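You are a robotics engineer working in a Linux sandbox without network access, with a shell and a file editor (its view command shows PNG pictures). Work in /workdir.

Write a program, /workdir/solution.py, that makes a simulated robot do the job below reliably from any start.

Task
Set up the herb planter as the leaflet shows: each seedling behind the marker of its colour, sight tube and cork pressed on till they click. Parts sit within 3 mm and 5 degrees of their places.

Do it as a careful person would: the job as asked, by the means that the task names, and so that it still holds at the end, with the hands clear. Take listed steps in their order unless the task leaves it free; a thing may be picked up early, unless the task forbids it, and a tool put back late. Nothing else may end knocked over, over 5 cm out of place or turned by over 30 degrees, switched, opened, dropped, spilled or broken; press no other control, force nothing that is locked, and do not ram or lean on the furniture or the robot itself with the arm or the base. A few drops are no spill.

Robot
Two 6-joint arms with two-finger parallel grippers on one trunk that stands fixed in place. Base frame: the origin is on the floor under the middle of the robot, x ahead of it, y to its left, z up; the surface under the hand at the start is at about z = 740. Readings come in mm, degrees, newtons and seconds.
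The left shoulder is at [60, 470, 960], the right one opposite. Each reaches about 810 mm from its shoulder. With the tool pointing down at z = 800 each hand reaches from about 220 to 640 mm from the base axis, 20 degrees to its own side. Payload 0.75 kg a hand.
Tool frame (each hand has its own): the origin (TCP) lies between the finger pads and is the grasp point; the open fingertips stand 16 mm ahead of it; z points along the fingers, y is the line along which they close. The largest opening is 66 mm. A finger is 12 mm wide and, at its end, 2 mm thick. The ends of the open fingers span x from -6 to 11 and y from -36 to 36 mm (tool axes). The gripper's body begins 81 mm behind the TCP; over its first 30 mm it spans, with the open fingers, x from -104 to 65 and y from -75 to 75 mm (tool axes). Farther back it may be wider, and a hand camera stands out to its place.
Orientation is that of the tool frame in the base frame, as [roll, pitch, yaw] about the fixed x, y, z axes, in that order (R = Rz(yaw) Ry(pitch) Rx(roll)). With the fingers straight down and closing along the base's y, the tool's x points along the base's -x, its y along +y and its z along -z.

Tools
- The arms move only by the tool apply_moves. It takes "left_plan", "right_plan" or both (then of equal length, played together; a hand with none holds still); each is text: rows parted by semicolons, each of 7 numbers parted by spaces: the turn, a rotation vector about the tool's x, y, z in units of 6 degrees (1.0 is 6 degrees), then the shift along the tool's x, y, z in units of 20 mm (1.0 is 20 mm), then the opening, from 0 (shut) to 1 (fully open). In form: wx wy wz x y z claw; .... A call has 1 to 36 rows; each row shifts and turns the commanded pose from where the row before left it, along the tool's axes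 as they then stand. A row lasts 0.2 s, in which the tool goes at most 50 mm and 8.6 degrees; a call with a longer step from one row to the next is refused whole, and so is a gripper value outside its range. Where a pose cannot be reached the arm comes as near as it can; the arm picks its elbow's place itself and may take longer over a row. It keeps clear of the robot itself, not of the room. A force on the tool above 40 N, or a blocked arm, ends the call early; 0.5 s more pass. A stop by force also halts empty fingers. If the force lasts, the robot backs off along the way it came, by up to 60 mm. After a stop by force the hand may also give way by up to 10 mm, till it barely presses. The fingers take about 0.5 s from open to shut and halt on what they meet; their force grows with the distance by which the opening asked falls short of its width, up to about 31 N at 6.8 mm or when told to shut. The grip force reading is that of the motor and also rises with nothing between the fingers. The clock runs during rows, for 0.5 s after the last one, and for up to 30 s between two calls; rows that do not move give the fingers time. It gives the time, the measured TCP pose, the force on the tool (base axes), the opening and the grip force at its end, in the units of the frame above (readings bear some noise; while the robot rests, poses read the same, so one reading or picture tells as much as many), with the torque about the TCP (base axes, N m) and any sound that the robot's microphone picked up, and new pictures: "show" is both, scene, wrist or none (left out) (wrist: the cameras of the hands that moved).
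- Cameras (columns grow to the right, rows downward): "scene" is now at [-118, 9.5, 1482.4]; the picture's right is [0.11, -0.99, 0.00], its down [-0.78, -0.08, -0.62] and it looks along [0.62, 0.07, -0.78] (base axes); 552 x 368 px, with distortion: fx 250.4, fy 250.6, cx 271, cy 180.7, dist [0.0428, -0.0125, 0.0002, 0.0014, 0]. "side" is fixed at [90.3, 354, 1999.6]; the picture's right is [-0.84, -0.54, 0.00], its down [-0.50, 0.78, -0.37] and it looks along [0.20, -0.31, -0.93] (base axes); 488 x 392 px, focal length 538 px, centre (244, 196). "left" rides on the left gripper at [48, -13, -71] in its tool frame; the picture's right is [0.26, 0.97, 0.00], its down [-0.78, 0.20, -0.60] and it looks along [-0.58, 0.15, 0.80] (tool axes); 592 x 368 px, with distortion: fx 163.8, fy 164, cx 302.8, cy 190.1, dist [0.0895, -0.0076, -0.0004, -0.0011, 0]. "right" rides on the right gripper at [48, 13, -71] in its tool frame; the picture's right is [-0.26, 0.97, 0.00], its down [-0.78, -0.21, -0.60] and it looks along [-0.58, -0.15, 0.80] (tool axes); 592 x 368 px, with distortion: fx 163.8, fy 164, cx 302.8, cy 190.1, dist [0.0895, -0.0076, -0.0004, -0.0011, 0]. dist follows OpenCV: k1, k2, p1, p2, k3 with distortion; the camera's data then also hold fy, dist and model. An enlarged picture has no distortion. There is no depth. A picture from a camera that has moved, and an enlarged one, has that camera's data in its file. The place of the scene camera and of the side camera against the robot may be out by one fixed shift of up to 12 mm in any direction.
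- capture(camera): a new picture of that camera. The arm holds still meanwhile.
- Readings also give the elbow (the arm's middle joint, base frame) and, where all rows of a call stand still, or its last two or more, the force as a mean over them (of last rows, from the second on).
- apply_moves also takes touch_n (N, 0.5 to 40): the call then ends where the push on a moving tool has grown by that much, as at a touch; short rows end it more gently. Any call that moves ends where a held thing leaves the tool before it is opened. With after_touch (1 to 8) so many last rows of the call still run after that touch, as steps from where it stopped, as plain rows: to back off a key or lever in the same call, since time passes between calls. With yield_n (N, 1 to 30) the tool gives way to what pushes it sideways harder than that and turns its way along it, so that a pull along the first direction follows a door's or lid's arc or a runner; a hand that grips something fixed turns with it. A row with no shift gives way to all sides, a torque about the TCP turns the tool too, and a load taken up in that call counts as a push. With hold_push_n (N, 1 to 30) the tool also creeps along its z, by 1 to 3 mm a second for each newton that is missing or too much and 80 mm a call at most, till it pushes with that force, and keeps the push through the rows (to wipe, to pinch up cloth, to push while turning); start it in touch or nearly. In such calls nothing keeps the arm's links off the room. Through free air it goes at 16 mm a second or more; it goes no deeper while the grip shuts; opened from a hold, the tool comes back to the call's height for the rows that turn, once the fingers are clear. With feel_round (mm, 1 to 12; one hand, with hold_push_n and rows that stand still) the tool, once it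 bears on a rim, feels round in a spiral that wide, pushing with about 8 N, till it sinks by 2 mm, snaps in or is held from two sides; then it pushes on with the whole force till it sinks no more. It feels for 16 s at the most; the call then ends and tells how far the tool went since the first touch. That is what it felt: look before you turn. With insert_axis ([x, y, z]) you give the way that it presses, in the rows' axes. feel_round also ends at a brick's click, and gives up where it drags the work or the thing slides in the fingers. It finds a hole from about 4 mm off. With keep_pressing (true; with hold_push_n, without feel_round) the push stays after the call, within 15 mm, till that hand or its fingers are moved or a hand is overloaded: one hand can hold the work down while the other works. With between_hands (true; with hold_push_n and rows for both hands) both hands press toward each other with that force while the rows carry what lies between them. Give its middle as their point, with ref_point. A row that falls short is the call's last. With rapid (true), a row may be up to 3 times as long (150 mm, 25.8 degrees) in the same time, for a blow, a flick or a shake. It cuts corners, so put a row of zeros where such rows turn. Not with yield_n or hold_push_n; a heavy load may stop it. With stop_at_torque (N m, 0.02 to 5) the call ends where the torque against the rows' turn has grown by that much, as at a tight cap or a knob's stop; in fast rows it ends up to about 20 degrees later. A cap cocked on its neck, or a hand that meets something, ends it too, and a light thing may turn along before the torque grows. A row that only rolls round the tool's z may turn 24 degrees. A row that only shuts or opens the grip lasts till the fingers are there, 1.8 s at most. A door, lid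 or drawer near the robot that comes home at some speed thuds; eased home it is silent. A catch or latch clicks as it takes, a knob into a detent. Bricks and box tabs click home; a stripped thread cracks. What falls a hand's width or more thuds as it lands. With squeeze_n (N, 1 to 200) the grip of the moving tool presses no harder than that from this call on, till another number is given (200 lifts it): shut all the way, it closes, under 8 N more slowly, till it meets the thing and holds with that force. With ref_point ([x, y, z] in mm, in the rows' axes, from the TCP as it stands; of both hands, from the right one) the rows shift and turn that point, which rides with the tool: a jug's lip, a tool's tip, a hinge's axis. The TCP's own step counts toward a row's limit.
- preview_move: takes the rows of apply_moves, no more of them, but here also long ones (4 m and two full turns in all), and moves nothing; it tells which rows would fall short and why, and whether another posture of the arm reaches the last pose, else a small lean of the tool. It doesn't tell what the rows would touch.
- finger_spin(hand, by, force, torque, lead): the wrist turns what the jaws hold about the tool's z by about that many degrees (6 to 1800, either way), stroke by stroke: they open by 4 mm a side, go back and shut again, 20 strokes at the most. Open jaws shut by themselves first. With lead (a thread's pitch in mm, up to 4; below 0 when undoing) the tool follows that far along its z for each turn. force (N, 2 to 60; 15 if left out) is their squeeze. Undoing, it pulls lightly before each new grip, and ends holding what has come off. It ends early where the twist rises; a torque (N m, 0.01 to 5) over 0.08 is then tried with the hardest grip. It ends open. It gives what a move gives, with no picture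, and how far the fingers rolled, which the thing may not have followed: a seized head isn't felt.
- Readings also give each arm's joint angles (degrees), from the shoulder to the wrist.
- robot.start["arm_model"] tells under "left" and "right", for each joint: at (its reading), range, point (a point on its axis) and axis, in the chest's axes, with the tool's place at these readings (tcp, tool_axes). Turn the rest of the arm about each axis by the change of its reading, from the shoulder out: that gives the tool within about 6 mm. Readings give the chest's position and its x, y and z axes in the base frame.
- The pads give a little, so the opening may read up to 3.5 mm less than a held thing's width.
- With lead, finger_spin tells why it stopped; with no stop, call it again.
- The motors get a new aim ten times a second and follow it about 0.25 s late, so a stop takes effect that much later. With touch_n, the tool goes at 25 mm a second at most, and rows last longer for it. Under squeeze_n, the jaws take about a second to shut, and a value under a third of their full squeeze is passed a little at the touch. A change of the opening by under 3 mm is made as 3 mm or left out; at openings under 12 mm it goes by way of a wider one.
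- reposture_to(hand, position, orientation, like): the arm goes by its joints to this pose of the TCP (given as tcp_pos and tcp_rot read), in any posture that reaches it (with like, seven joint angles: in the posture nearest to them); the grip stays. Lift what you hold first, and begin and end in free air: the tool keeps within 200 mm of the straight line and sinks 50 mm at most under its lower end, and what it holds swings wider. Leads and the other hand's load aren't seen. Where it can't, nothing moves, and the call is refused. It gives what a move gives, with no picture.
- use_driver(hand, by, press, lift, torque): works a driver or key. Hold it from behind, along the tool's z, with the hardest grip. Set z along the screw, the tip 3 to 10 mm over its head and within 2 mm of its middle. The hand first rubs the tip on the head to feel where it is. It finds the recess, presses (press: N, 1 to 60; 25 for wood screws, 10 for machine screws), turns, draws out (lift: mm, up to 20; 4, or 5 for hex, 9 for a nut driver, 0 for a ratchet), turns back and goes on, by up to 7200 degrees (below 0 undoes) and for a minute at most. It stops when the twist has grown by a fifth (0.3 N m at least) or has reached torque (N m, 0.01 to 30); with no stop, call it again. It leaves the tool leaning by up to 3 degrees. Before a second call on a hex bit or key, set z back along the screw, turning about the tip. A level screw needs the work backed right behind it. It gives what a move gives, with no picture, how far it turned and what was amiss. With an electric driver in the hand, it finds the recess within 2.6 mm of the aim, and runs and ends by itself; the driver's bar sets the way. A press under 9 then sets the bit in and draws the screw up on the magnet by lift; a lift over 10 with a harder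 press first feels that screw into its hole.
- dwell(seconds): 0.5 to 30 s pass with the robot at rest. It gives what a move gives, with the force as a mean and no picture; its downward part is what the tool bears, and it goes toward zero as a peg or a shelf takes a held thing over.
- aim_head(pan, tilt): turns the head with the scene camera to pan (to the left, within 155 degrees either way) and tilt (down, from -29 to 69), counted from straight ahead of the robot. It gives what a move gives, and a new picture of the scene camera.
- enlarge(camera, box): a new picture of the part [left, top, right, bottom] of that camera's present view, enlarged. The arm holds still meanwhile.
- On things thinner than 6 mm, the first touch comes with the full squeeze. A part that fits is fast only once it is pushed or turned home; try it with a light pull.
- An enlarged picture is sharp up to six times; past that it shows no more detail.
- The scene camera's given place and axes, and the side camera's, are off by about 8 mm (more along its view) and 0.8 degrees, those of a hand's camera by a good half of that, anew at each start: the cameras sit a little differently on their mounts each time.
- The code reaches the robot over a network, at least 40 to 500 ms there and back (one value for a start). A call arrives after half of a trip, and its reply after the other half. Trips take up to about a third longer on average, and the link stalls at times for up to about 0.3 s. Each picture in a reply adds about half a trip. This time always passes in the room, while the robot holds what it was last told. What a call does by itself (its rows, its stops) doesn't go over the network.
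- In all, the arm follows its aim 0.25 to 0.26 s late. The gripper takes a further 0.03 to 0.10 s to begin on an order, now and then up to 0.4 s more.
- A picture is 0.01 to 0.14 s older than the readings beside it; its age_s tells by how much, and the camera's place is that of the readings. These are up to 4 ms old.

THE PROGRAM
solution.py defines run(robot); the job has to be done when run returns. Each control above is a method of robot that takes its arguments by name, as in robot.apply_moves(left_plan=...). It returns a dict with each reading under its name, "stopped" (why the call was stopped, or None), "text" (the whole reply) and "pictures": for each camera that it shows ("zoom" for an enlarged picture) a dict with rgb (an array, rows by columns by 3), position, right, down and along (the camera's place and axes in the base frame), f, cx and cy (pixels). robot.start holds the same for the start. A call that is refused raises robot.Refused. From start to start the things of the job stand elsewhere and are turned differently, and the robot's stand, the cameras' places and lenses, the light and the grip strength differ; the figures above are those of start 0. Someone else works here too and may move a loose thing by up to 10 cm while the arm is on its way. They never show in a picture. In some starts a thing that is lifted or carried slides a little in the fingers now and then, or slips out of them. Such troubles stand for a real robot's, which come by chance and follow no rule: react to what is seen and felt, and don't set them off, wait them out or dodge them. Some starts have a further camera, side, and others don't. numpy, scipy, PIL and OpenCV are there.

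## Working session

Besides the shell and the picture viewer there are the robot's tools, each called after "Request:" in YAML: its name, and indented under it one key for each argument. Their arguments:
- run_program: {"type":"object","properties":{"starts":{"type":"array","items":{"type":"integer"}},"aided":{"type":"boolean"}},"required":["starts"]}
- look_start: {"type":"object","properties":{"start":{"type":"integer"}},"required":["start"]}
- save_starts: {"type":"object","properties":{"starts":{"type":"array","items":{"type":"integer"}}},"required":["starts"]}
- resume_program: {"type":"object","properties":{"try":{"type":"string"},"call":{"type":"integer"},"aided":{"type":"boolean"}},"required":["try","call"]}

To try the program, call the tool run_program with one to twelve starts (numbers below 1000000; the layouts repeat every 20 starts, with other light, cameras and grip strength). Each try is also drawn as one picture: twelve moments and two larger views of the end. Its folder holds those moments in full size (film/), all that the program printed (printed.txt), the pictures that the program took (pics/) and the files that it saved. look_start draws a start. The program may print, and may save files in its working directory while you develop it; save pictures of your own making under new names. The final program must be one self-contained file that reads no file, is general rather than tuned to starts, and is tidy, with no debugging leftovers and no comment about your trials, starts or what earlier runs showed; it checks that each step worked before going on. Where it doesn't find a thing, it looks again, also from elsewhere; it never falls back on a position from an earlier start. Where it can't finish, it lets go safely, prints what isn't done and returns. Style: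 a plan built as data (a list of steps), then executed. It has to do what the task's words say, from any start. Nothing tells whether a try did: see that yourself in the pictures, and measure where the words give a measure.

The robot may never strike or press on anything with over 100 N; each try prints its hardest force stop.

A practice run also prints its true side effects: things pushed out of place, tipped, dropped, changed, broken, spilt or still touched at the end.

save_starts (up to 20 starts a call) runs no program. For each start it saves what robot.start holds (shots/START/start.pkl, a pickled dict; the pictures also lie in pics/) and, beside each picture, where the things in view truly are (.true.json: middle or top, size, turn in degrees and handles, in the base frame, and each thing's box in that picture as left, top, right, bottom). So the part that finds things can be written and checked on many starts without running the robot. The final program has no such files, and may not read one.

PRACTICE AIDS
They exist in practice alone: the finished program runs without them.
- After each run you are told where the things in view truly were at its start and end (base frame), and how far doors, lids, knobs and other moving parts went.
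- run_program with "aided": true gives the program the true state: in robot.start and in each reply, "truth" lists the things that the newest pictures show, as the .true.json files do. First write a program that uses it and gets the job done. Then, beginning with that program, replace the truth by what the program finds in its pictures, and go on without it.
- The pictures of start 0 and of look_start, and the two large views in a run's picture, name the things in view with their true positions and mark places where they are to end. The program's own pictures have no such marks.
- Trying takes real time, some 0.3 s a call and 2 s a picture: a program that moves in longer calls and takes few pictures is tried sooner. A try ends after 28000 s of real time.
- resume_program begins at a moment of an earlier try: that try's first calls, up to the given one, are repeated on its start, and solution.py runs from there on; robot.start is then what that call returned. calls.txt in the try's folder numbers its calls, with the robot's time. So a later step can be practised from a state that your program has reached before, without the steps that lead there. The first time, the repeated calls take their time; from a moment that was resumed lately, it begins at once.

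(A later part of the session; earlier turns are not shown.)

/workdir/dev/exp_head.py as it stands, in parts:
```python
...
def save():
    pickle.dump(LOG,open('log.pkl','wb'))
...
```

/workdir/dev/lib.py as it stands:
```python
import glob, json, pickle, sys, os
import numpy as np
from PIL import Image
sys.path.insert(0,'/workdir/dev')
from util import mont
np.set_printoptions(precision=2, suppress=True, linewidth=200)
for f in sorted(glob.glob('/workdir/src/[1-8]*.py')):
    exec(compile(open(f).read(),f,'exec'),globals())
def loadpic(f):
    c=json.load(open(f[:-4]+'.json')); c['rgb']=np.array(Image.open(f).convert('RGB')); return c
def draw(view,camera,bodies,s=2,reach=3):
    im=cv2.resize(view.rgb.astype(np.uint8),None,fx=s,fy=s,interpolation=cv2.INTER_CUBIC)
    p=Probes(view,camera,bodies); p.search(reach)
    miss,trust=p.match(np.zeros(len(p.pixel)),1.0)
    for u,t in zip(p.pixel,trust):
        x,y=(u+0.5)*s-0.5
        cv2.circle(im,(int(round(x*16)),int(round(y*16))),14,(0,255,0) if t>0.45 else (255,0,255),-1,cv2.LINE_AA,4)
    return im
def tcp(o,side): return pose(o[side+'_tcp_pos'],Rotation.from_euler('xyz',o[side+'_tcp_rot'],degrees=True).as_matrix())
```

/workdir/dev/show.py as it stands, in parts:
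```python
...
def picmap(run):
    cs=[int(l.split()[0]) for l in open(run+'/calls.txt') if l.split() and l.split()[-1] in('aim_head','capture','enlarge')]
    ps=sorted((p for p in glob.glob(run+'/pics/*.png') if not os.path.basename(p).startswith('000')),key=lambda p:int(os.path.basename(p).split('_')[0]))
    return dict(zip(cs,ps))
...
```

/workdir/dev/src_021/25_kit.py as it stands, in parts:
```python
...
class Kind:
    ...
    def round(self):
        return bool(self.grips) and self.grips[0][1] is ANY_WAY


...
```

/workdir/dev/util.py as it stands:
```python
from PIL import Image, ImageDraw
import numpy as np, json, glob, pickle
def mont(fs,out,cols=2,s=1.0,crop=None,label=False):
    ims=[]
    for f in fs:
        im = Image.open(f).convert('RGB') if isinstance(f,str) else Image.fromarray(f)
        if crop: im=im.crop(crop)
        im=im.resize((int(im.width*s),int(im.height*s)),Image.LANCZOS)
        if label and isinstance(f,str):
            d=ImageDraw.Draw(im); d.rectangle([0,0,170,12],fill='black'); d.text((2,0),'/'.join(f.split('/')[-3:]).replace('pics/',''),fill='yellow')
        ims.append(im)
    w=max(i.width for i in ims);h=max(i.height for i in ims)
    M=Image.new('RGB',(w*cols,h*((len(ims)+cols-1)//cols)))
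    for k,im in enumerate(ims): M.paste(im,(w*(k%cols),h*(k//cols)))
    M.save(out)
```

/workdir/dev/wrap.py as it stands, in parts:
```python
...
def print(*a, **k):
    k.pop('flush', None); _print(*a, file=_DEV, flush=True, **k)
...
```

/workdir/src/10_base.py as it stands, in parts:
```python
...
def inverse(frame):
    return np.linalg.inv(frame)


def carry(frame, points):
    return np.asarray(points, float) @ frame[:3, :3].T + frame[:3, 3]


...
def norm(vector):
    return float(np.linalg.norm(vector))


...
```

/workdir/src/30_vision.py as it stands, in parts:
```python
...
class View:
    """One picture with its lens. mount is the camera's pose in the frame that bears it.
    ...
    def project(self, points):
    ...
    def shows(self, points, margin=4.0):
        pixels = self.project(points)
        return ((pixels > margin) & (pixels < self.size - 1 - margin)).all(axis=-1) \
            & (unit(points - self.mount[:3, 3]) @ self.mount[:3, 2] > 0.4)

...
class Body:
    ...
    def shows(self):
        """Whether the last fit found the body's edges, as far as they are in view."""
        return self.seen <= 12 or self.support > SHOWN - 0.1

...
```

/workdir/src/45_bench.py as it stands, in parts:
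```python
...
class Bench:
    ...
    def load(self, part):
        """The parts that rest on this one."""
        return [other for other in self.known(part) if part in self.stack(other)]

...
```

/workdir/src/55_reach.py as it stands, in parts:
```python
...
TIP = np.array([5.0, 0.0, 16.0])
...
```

```bash
cd /workdir/runs && for r in 023_start6 027_start106 027_start108 027_start110 028_start126; do echo "== $r"; grep -B9 "slipped out" $r/dev.txt | sed -E 's/ +/ /g' | cut -c1-200 | grep -v "line_up\|sink"; done; echo == 168; grep -B7 "#452 SLIP" 030_start168/dev.txt | sed -E 's/ +/ /g' | cut -c1-200;  echo == 171; grep -B7 "#77 SLIP" 030_start171/dev.txt | sed -E 's/ +/ /g' | cut -c1-200
```

```text
== 023_start6
#761 off [-4.1 -0.5 -8.7 1.4 3.2 -0.7] gap 34.4 F [7.5 9. 0.3]
chives marker: the right camera does not show the chives marker where it was
 #762 ['stops so far: 1, the hardest at 40 N', 'stopped in row 6 (right hand): the force on the tool passed its limit at 40 N (the readings are from after the stop); the commanded pose is now the meas
chives marker: stopped in row 6 (right hand): the force on the tool passed its limit at 40 N (the readings are from after the stop); the commanded pose is now the measured one
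 #763 ['stops so far: 2, the hardest at 40 N', 'stopped in row 7 (right hand): the arm was blocked; the commanded pose is now the measured one']
chives marker: stopped in row 7 (right hand): the arm was blocked; the commanded pose is now the measured one
 #764 ['stops so far: 3, the hardest at 40 N', 'stopped in row 7 (right hand): the force on the tool passed its limit at 40 N (the readings are from after the stop); the commanded pose is now the meas
chives marker: stopped in row 7 (right hand): the force on the tool passed its limit at 40 N (the readings are from after the stop); the commanded pose is now the measured one
 #765 ['stops so far: 3, the hardest at 40 N', 'stopped in row 7 (right hand): the held thing left the tool; the commanded pose is now the measured one']
chives marker: the chives marker has slipped out of the right hand
== 027_start106
#734 FETCH basil marker [573.9 -21.3 780. ] lean 0 left h-10 t45 t 1374.6
#737 fit2 left d=[-1.8 1.8 -0.3 -0.4 0.3 0.1] 0.92 | basil marker [ 0.1 -0.1 0. 0. -0. -1.4] 106/0.97
#741 fit1 left d=[ 0.6 0.4 0.1 -0.1 0.3 -0.2] 0.92 | basil marker [ 0.4 0.3 0. -0. -0. -0.3] 335/0.90
#745 shut 33.8
#747 fit1 left d=[ 0.3 0.2 0.1 0. 0.2 -0.1] 0.91 | basil marker [-0.8 -0.1 1.2 -2.2 -1.2 -2.6] 263/0.95
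#748 PUT basil marker gap 33.8 h-14 t43
 #749 ['stopped in row 5 (left hand): the held thing left the tool; the commanded pose is now the measured one']
basil marker: the basil marker has slipped out of the left hand
== 027_start108
#129 fit2 left d=[ 0.2 0.4 -0.1 -0.1 0. 0. ] 0.83 | trough [0.2 0.3 0. 0. 0. 0.1] 1152/0.82 | deck [ 0. 0. -0.1 -0. -0. 0. ] 1670/0.79
#129 off [-0.8 -1.2 16.1 -2.3 0.1 -0.1] gap 53.8 F [ 0.7 -1.4 -3.6]
#136 fit2 left d=[ 0.8 -1.3 -0.4 0.5 0.1 0.3] 0.82 | trough [-0.4 -1.2 -0. -0. 0. -0.3] 1013/0.80 | deck [-0.1 -0.1 -0. -0.2 -0.2 -0. ] 1672/0.86
#136 off [ 4.2 -1.2 19.8 -1.9 -0.7 0.6] gap 53.8 F [-4.9 5.9 -0.1]
 #138 ['stopped in row 4 (left hand): the held thing left the tool; the commanded pose is now the measured one']
deck: the deck has slipped out of the left hand
== 027_start110
#126 FETCH deck [461.2 39.8 752. ] lean 0 left h-0 t25 t 197.5
#128 fit1 left d=[-1. 0.4 -0.5 0.3 -0.5 0.2] 0.91 | deck [-0.9 0.2 0. 0. -0. -0.2] 810/0.89
#132 fit1 left d=[ 0.5 0.1 -0. 0. -0.1 -0.1] 0.87 | deck [ 0.2 0.4 0. 0. -0. 0.1] 1430/0.84 | ?pot 49/0.00
#136 shut 28.8
#138 fit1 left d=[-0.2 -0.9 0.7 0. 0.3 0.2] 0.84 | ?pot 62/0.06 | deck [-0.4 -0.2 -0.1 -0.2 -0.5 -0. ] 1223/0.90
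#139 PUT deck gap 28.8 h-0 t24
 #140 ['stopped in row 5 (left hand): the held thing left the tool; the commanded pose is now the measured one']
deck: the deck has slipped out of the left hand
== 028_start126
#82 off [ 2.4 -0.5 0.9 0.2 0. 0.2] gap 65.8 F [ 0.6 -0.2 -1.7]
#82 FETCH deck [467. 20.1 752. ] lean 0 left h-0 t20 t 148.1
#84 fit1 left d=[ 0.4 0.2 -0.6 0.2 -0.1 0.1] 0.98 | deck [ 0.4 0.6 0. 0. -0. -0.2] 567/0.96
#88 fit1 left d=[ 0.1 0.1 -0.5 -0.1 -0.1 -0.1] 0.96 | deck [ 0.1 0.1 0. 0. -0. -0.1] 975/0.94
#93 shut 53.8
#95 fit1 left d=[-0.6 0.2 0.2 0. -0.1 -0. ] 0.95 | deck [ 0.4 -0.2 -0.6 0.1 -0.2 0.7] 801/0.96
 #97 ['stopped in row 8 (left hand): the held thing left the tool; the commanded pose is now the measured one']
Trouble: the deck has slipped out of the left hand
--
#103 FETCH deck [467. 21.9 752. ] lean 0 left h-1 t20 t 180.7
#105 fit1 left d=[ 0.2 -0.1 -0.1 0. 0.2 0. ] 0.95 | deck [-0.6 -0.6 0. 0. -0. -0. ] 576/0.94
#109 fit1 left d=[ 0. -0. 0.2 -0. -0.2 -0.2] 0.95 | deck [-0.4 0.1 0. 0. -0. -0.2] 977/0.93
#116 shut 54.0
#118 fit1 left d=[-0.6 0.2 0.1 -0.1 -0. -0.1] 0.93 | deck [-0.4 -0.4 -0.5 -0.3 -0.3 -0.1] 809/0.95
#120 PUT deck gap 53.8 h-1 t19
 #121 ['stopped in row 6 (left hand): the held thing left the tool; the commanded pose is now the measured one']
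Trouble: the deck has slipped out of the left hand
--
#690 FETCH chives marker [ 469.4 -164.7 752. ] lean 0 right h9 t55 t 1229.6
#693 fit1 right d=[ 0.5 -1.6 -0.7 0.1 0.2 0.4] 0.92 | chives marker [ 3.9 0. 0. 0. -0. 0.2] 126/0.98
#697 fit1 right d=[-0. 0.3 0. -0.1 -0.2 -0.2] 0.93 | chives marker [-0.2 -0.1 0. -0. -0. -0.2] 331/0.99
#701 shut 34.7
#703 fit1 right d=[ 0. 0.2 0. -0.1 0.2 -0.1] 0.89 | chives marker [-1.4 -0.2 0. -0.2 2.1 -0.3] 274/1.00
#705 PUT chives marker gap 34.7 h10 t56
 #706 ['stopped in row 10 (right hand): the held thing left the tool; the commanded pose is now the measured one']
Trouble: the chives marker has slipped out of the right hand
== 168
#441 fit1 right d=[-0.5 1.1 0.3 0. -0. -0. ] 0.92 | pot [-0.2 0.2 0. -0. 0. 0. ] 180/0.98
#445 fit1 right d=[-0.3 0.4 -0.2 -0.1 -0.2 -0.1] 0.93 | pot [-0.2 0.5 0. -0. 0. -0. ] 683/0.98
#446 line_up 1 [ 0.2 -0. 0. 0. -0.1 -0. ] up 6.1
#447 sink 1 [ 1.1 0. -0.1 -0. -0.3 -0.1] F [-1.8 -2.7 1.8]
#448 shut 50.5
#450 fit1 right d=[ 0. 0.1 -0.2 -0. -0.1 -0.1] 0.93 | pot [ 0.1 -1.1 -0.3 0. 0.4 0. ] 618/0.95
 #452 ['stopped in row 6 (right hand): the held thing left the tool; the commanded pose is now the measured one']
#452 SLIP pot at [385.4 -31. 782.6] from [382.3 -32.9 752. ] ['move', 'draw_out', 'fetch'] F [-0.1 -0.4 -2.8]
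== 171
#68 fit1 left d=[-0.4 0.4 -0.4 0. -0.4 -0.2] 0.89 | deck [-0.6 0.1 0. 0. -0. -0.2] 928/0.81
#70 line_up 2 [0.1 0.1 0. 0.1 0.3 0. ] up 5.7
#71 sink 1 [-0.9 0.2 -1.2 0. 0.5 0. ] F [-2.8 1.3 0.7]
#72 shut 54.0
#74 fit1 left d=[-0.4 -0.1 0.5 -0.1 0.1 -0.1] 0.92 | deck [ 0.5 0.4 -0.5 -0.3 -0.5 -0.1] 766/0.91
#76 PUT stop (np.float64(-45.0), np.float64(-20.0), np.float64(0.0)) gap 54.0 h1 t19
#77 FORCED DROP at row 2 of 5
#77 SLIP deck at [431.7 -28.8 763.4] from [447.6 -10.6 752. ] ['travel', 'arrive', 'put'] F [-3.3 4.1 0.8]
```

```bash
cd /workdir/dev && W=200 ./lg 030_start163 641 700; python3 - <<'E'
import pickle
L=pickle.load(open('/workdir/runs/030_start163/log.pkl','rb'))
print([e['calls'] for e in L if 638<e['calls'][0]<700])
E
```

```text
#641 survey missing [] float 0.00
 TILTED chives marker [438.0, -149.0, 754.0] -144.0 90
 MAPPED chives marker [434.9 -149.9 754] lean 90 toward 126 trough [508.8 -55.9 752]
#641 FETCH chives marker [450.6 -171.8 754] lean 90 right h126 t35 t 1141.4
#643 fit2 right d=[-1.6 1.5 -0.9 -0.2 0.8 0] 0.73 | ?board 67/0.17 | ?deck 85/0.12 | chives marker [0.1 -0.3 1 -0.2 -0.8 0.8] 133/1.00
#647 fit2 right d=[0.2 0.8 -0.6 0 0.2 -0.1] 0.93 | ?board 27/0.04 | chives marker [-0.1 0.6 -0.6 0.1 0 -0.2] 460/1.00
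#652 line_up 5 [0.2 -0.1 0 -0.2 0.1 0.1] up 3.3
#657 sink 5 [1.9 0.3 3.1 -0.7 -0.4 0.8] F [0 2.9 17.9]
#662 line_up 5 [0.2 0.1 0 -0.8 -0.7 0.1] up 3.2
#667 sink 5 [2.4 0.4 3.1 -1.8 -1.2 1.1] F [-3.7 -0.3 28.7]
#672 line_up 5 [0.1 0.2 0 0.4 0.3 0] up 3.5
#677 sink 5 [0.1 3 3 -0.7 -0.1 1.5] F [-5.1 -3.3 28.6]
#683 line_up 6 [0.1 0.2 0 -0.2 -0.9 0] up 5.5
#688 sink 5 [0.4 4.1 3 -1.8 -1.3 2.2] F [-3.6 -1.9 26.5]
 #689 ['stops so far: 1, the hardest at 40 N', 'stopped in row 1 (right hand): the force on the tool passed its limit at 40 N (the readings are from after the stop); the commanded pose is now the meas
#689 shut 37.8
Trouble: stopped in row 1 (right hand): the force on the tool passed its limit at 40 N (the readings are from after the stop); the commanded pose is now the measured one
 #690 ['stops so far: 1, the hardest at 40 N']
 #691 ['stops so far: 1, the hardest at 40 N']
#694 survey missing ['chives marker'] float 0.00
 #695 ['stops so far: 1, the hardest at 40 N']
#696 fit1 left d=[1.1 2.1 -0.5 0.1 -0.1 0.4] 0.88
 #699 ['stops so far: 1, the hardest at 40 N']
#700 fit1 left d=[-1.4 1.4 -1.7 -0.2 -0.4 -0.2] 0.90
[[640, 641], [640, 641], [643], [646, 647], [693, 694], [693, 694], [696]]
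```

```bash
cd /workdir/dev && python3 show.py 030_start163 643 646 647 640
```

```text
(no output)
```

View /workdir/dev/o.png

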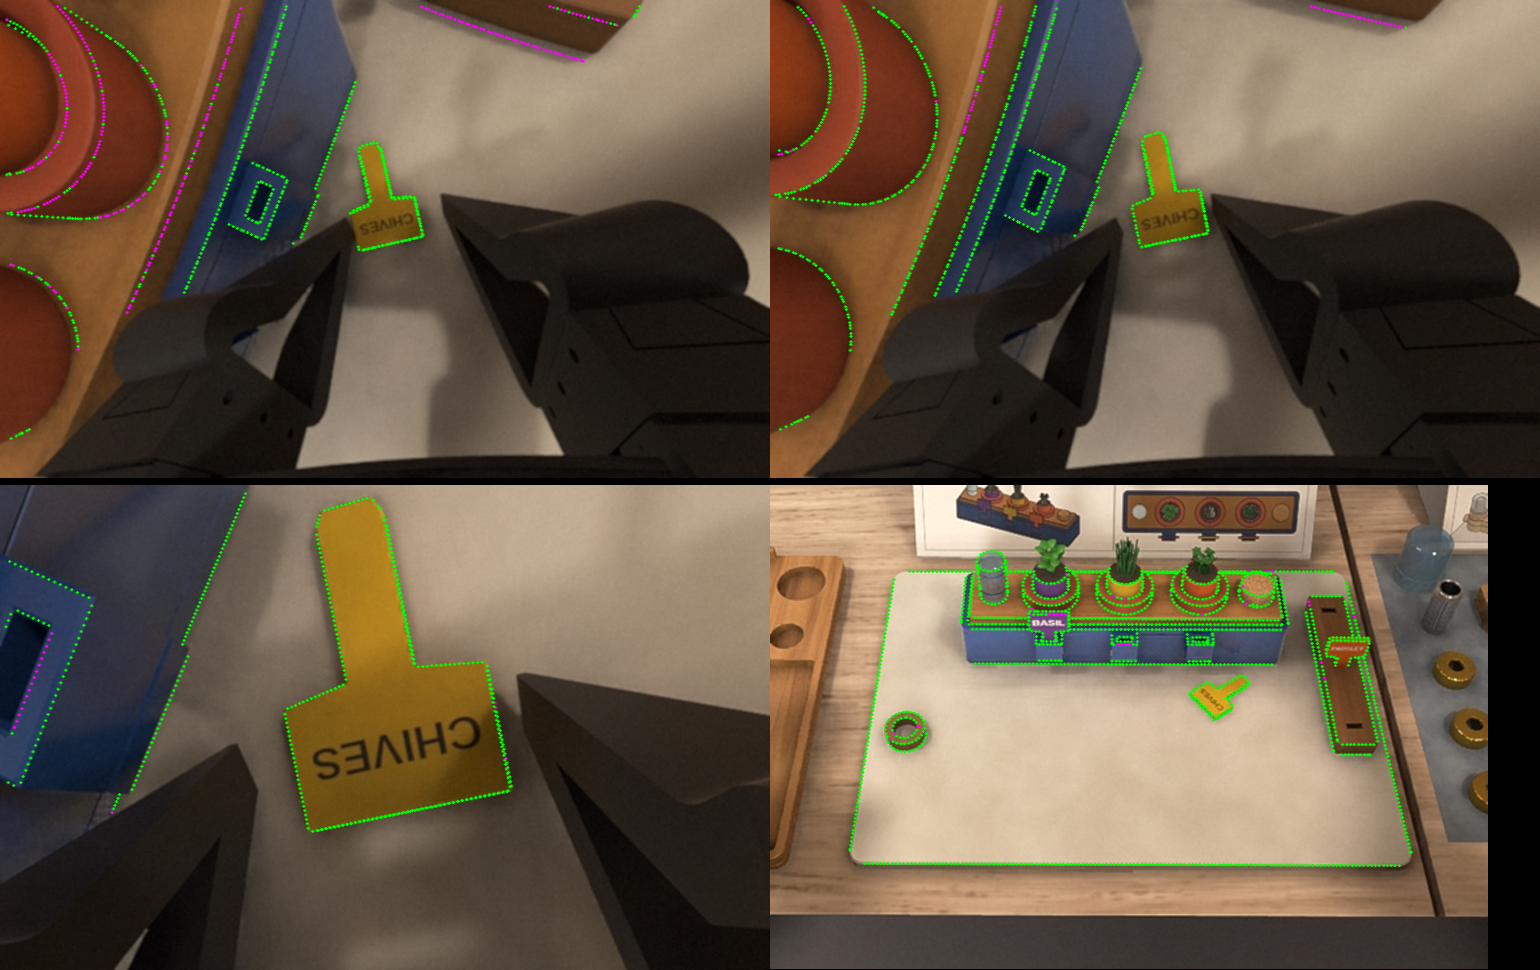

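```bash
cd /workdir/dev && cat > t63.py <<'E'
from lib import *
rows=[]
for run in sorted(glob.glob('/workdir/runs/029*')+glob.glob('/workdir/runs/030*')):
    J=pickle.load(open(run+'/joint.pkl','rb'))
    for e in J:
        if 'push' in e['by'] and 'press' in e['by']:
            T=e['pose'];tilt=np.degrees(np.arccos(-T[2,2]));p=carry(T,TIP)
            rows.append((os.path.basename(run),e['side'],round(tilt),round(p[2]-752,1),e['F'][2]))
seen=set()
for r in rows:
    if (r[0],r[1]) not in seen: print(r)
    seen.add((r[0],r[1]))
E
python3 t63.py | head -40; grep -h "push 8 " ../runs/029*/dev.txt | sed -E 's/ +/ /g' | head -24
```

```text
('029_start140', 'left', 5, np.float64(105.7), np.float64(14.1))
('029_start140', 'right', 5, np.float64(75.7), np.float64(15.4))
('029_start141', 'left', 5, np.float64(105.2), np.float64(11.6))
('029_start141', 'right', 5, np.float64(75.2), np.float64(14.0))
('029_start142', 'left', 5, np.float64(106.3), np.float64(15.0))
('029_start142', 'right', 5, np.float64(75.2), np.float64(16.3))
('029_start143', 'left', 15, np.float64(105.6), np.float64(12.4))
('029_start143', 'right', 6, np.float64(75.3), np.float64(14.9))
('029_start144', 'left', 5, np.float64(105.5), np.float64(15.8))
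('029_start144', 'right', 5, np.float64(74.8), np.float64(12.9))
('029_start145', 'left', 5, np.float64(106.0), np.float64(15.8))
('029_start145', 'right', 5, np.float64(74.9), np.float64(12.4))
('029_start147', 'left', 5, np.float64(104.3), np.float64(15.1))
('029_start147', 'right', 5, np.float64(76.1), np.float64(14.1))
('029_start149', 'left', 15, np.float64(105.7), np.float64(13.4))
('029_start149', 'right', 5, np.float64(76.8), np.float64(16.7))
('029_start152', 'left', 10, np.float64(105.9), np.float64(18.5))
('029_start152', 'right', 20, np.float64(77.3), np.float64(11.6))
('029_start156', 'left', 20, np.float64(106.4), np.float64(13.6))
('029_start156', 'right', 5, np.float64(75.5), np.float64(12.8))
('029_start158', 'left', 20, np.float64(106.5), np.float64(14.5))
('029_start158', 'right', 6, np.float64(75.7), np.float64(11.8))
('029_start159', 'left', 15, np.float64(105.9), np.float64(13.4))
('029_start159', 'right', 15, np.float64(75.4), np.float64(17.4))
('030_start160', 'left', 5, np.float64(106.1), np.float64(15.4))
('030_start160', 'right', 5, np.float64(75.4), np.float64(14.5))
('030_start161', 'left', 5, np.float64(106.2), np.float64(15.7))
('030_start161', 'right', 5, np.float64(75.2), np.float64(14.7))
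('030_start163', 'left', 15, np.float64(106.9), np.float64(15.1))
('030_start163', 'right', 5, np.float64(76.1), np.float64(15.0))
('030_start166', 'left', 20, np.float64(107.3), np.float64(15.3))
('030_start166', 'right', 30, np.float64(76.8), np.float64(12.8))
('030_start168', 'left', 25, np.float64(107.3), np.float64(11.0))
('030_start168', 'right', 10, np.float64(76.1), np.float64(10.2))
('030_start170', 'left', 10, np.float64(105.2), np.float64(12.2))
('030_start170', 'right', 20, np.float64(76.7), np.float64(13.7))
('030_start171', 'left', 15, np.float64(106.4), np.float64(14.3))
('030_start171', 'right', 15, np.float64(75.7), np.float64(16.0))
('030_start174', 'left', 25, np.float64(107.3), np.float64(15.2))
#156 push 8 [-0.1 0.5 0.2 -0.1 -0. 0.1] F [-0.9 -0.6 14.1]
#238 push 8 [0.9 0.6 1.7 0.2 0.1 0.4] F [ 3.5 3.1 15.4]
#170 push 8 [ 1.4 -0.6 -0.3 -0.3 -0.2 -0.1] F [ 2.8 -1.8 11.6]
#243 push 8 [ 1.2 0.6 1.2 0.2 -0.2 0.1] F [ 3. 2.2 14. ]
#174 push 8 [ 0.1 -0.2 0.8 -0.2 -0.1 -0.1] F [ 3.2 -2. 15. ]
#254 push 8 [ 0.6 -0. 1.2 0.3 0. 0. ] F [ 1.4 1.1 16.3]
#173 push 8 [-0.5 -0.5 0.1 -0.1 0.1 -0.2] F [ 0.5 0.4 12.4]
#227 push 8 [ 1. 1.4 1.3 0.3 -0.4 0.1] F [ 1. -0.4 14.9]
#176 push 8 [ 1. 0.5 0. -0.1 0.1 -0.1] F [ 4. -1.9 15.8]
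#257 push 8 [ 0.4 0.5 0.8 0.2 -0. -0.1] F [-1.5 -1.6 12.9]
#162 push 8 [ 1.1 -0.3 0.5 -0.3 0.1 0.1] F [ 3. -1.2 15.8]
#233 push 8 [ 0.7 -0.6 0.9 0. 0. -0.1] F [-2.4 -3. 12.4]
#162 push 8 [-0.4 0.1 -1.2 0. 0.1 0. ] F [ 4.7 -3.9 15.1]
#212 push 8 [ 1.3 0.4 2.1 0.1 -0.5 -0.2] F [ 4.9 4. 14.1]
#162 push 8 [ 0.7 0.4 0.2 0.1 -0. 0.1] F [ 2.4 -2.3 13.4]
#237 push 8 [ 1.7 0.4 2.8 0. -0.2 -0.2] F [ 3.1 1.9 16.7]
#169 push 8 [ 0.5 -1.2 0.4 -0.2 0.1 0. ] F [ 0.1 -1.3 18.5]
#221 push 8 [ 2.3 1.6 3.3 0. -0.6 0.1] F [ 2.9 1.7 11.6]
#259 push 8 [ 0.4 0.5 0.9 0.2 -0.1 -0.1] F [ 3. -2.2 13.6]
#338 push 8 [ 1.1 0.4 1.5 -0.1 -0.3 0.1] F [ 0.4 1. 12.8]
#192 push 8 [ 0.5 -0.1 1. 0.1 -0.1 -0.1] F [ 2.1 -2.4 14.5]
#246 push 8 [ 1.6 0.4 1.7 0.3 -0.5 0.4] F [ 0.7 0.1 11.8]
#250 push 8 [-0.5 1.2 0.4 0.3 0.2 0.1] F [-3.1 2.4 13.4]
#329 push 8 [ 1.5 0.3 1.4 -0. -0.2 0.1] F [ 4.2 1.8 17.4]
```

```bash
cd /workdir/dev && cat > t64.py <<'E'
from show import *
ims=[]
for r,c in (('160',(508,-31,814)),('161',(442,-73,754)),('166',(533,62,754)),('170',(518,-66,767)),('171',(608,-190,766)),('174',(515,-273,760)),('168',(618,-401,755)),('163',(216,-371,742))):
    run='/workdir/runs/030_start'+r; m=picmap(run); cs=sorted(m)
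    best=None
    for k in cs[::-1][:3]:
        v=View(loadpic(m[k])); p=carry(inverse(v.given),c)
        if v.shows(p[None],15)[0] and (best is None or v.focal[0]>best[0].focal[0]): best=(v,p)
    v,p=best; u=v.project(p); w=max(int(v.focal[0]/norm(p)*60),12)
    M=np.array([[150/w,0,150-u[0]*150/w],[0,150/w,150-u[1]*150/w]])
    ims.append(cv2.warpAffine(v.rgb.astype(np.uint8),M,(300,300),flags=cv2.INTER_CUBIC))
Image.fromarray(np.vstack([np.hstack(ims[:4]),np.hstack(ims[4:])])).save('o.png')
E
python3 t64.py
```

```text
(no output)
```

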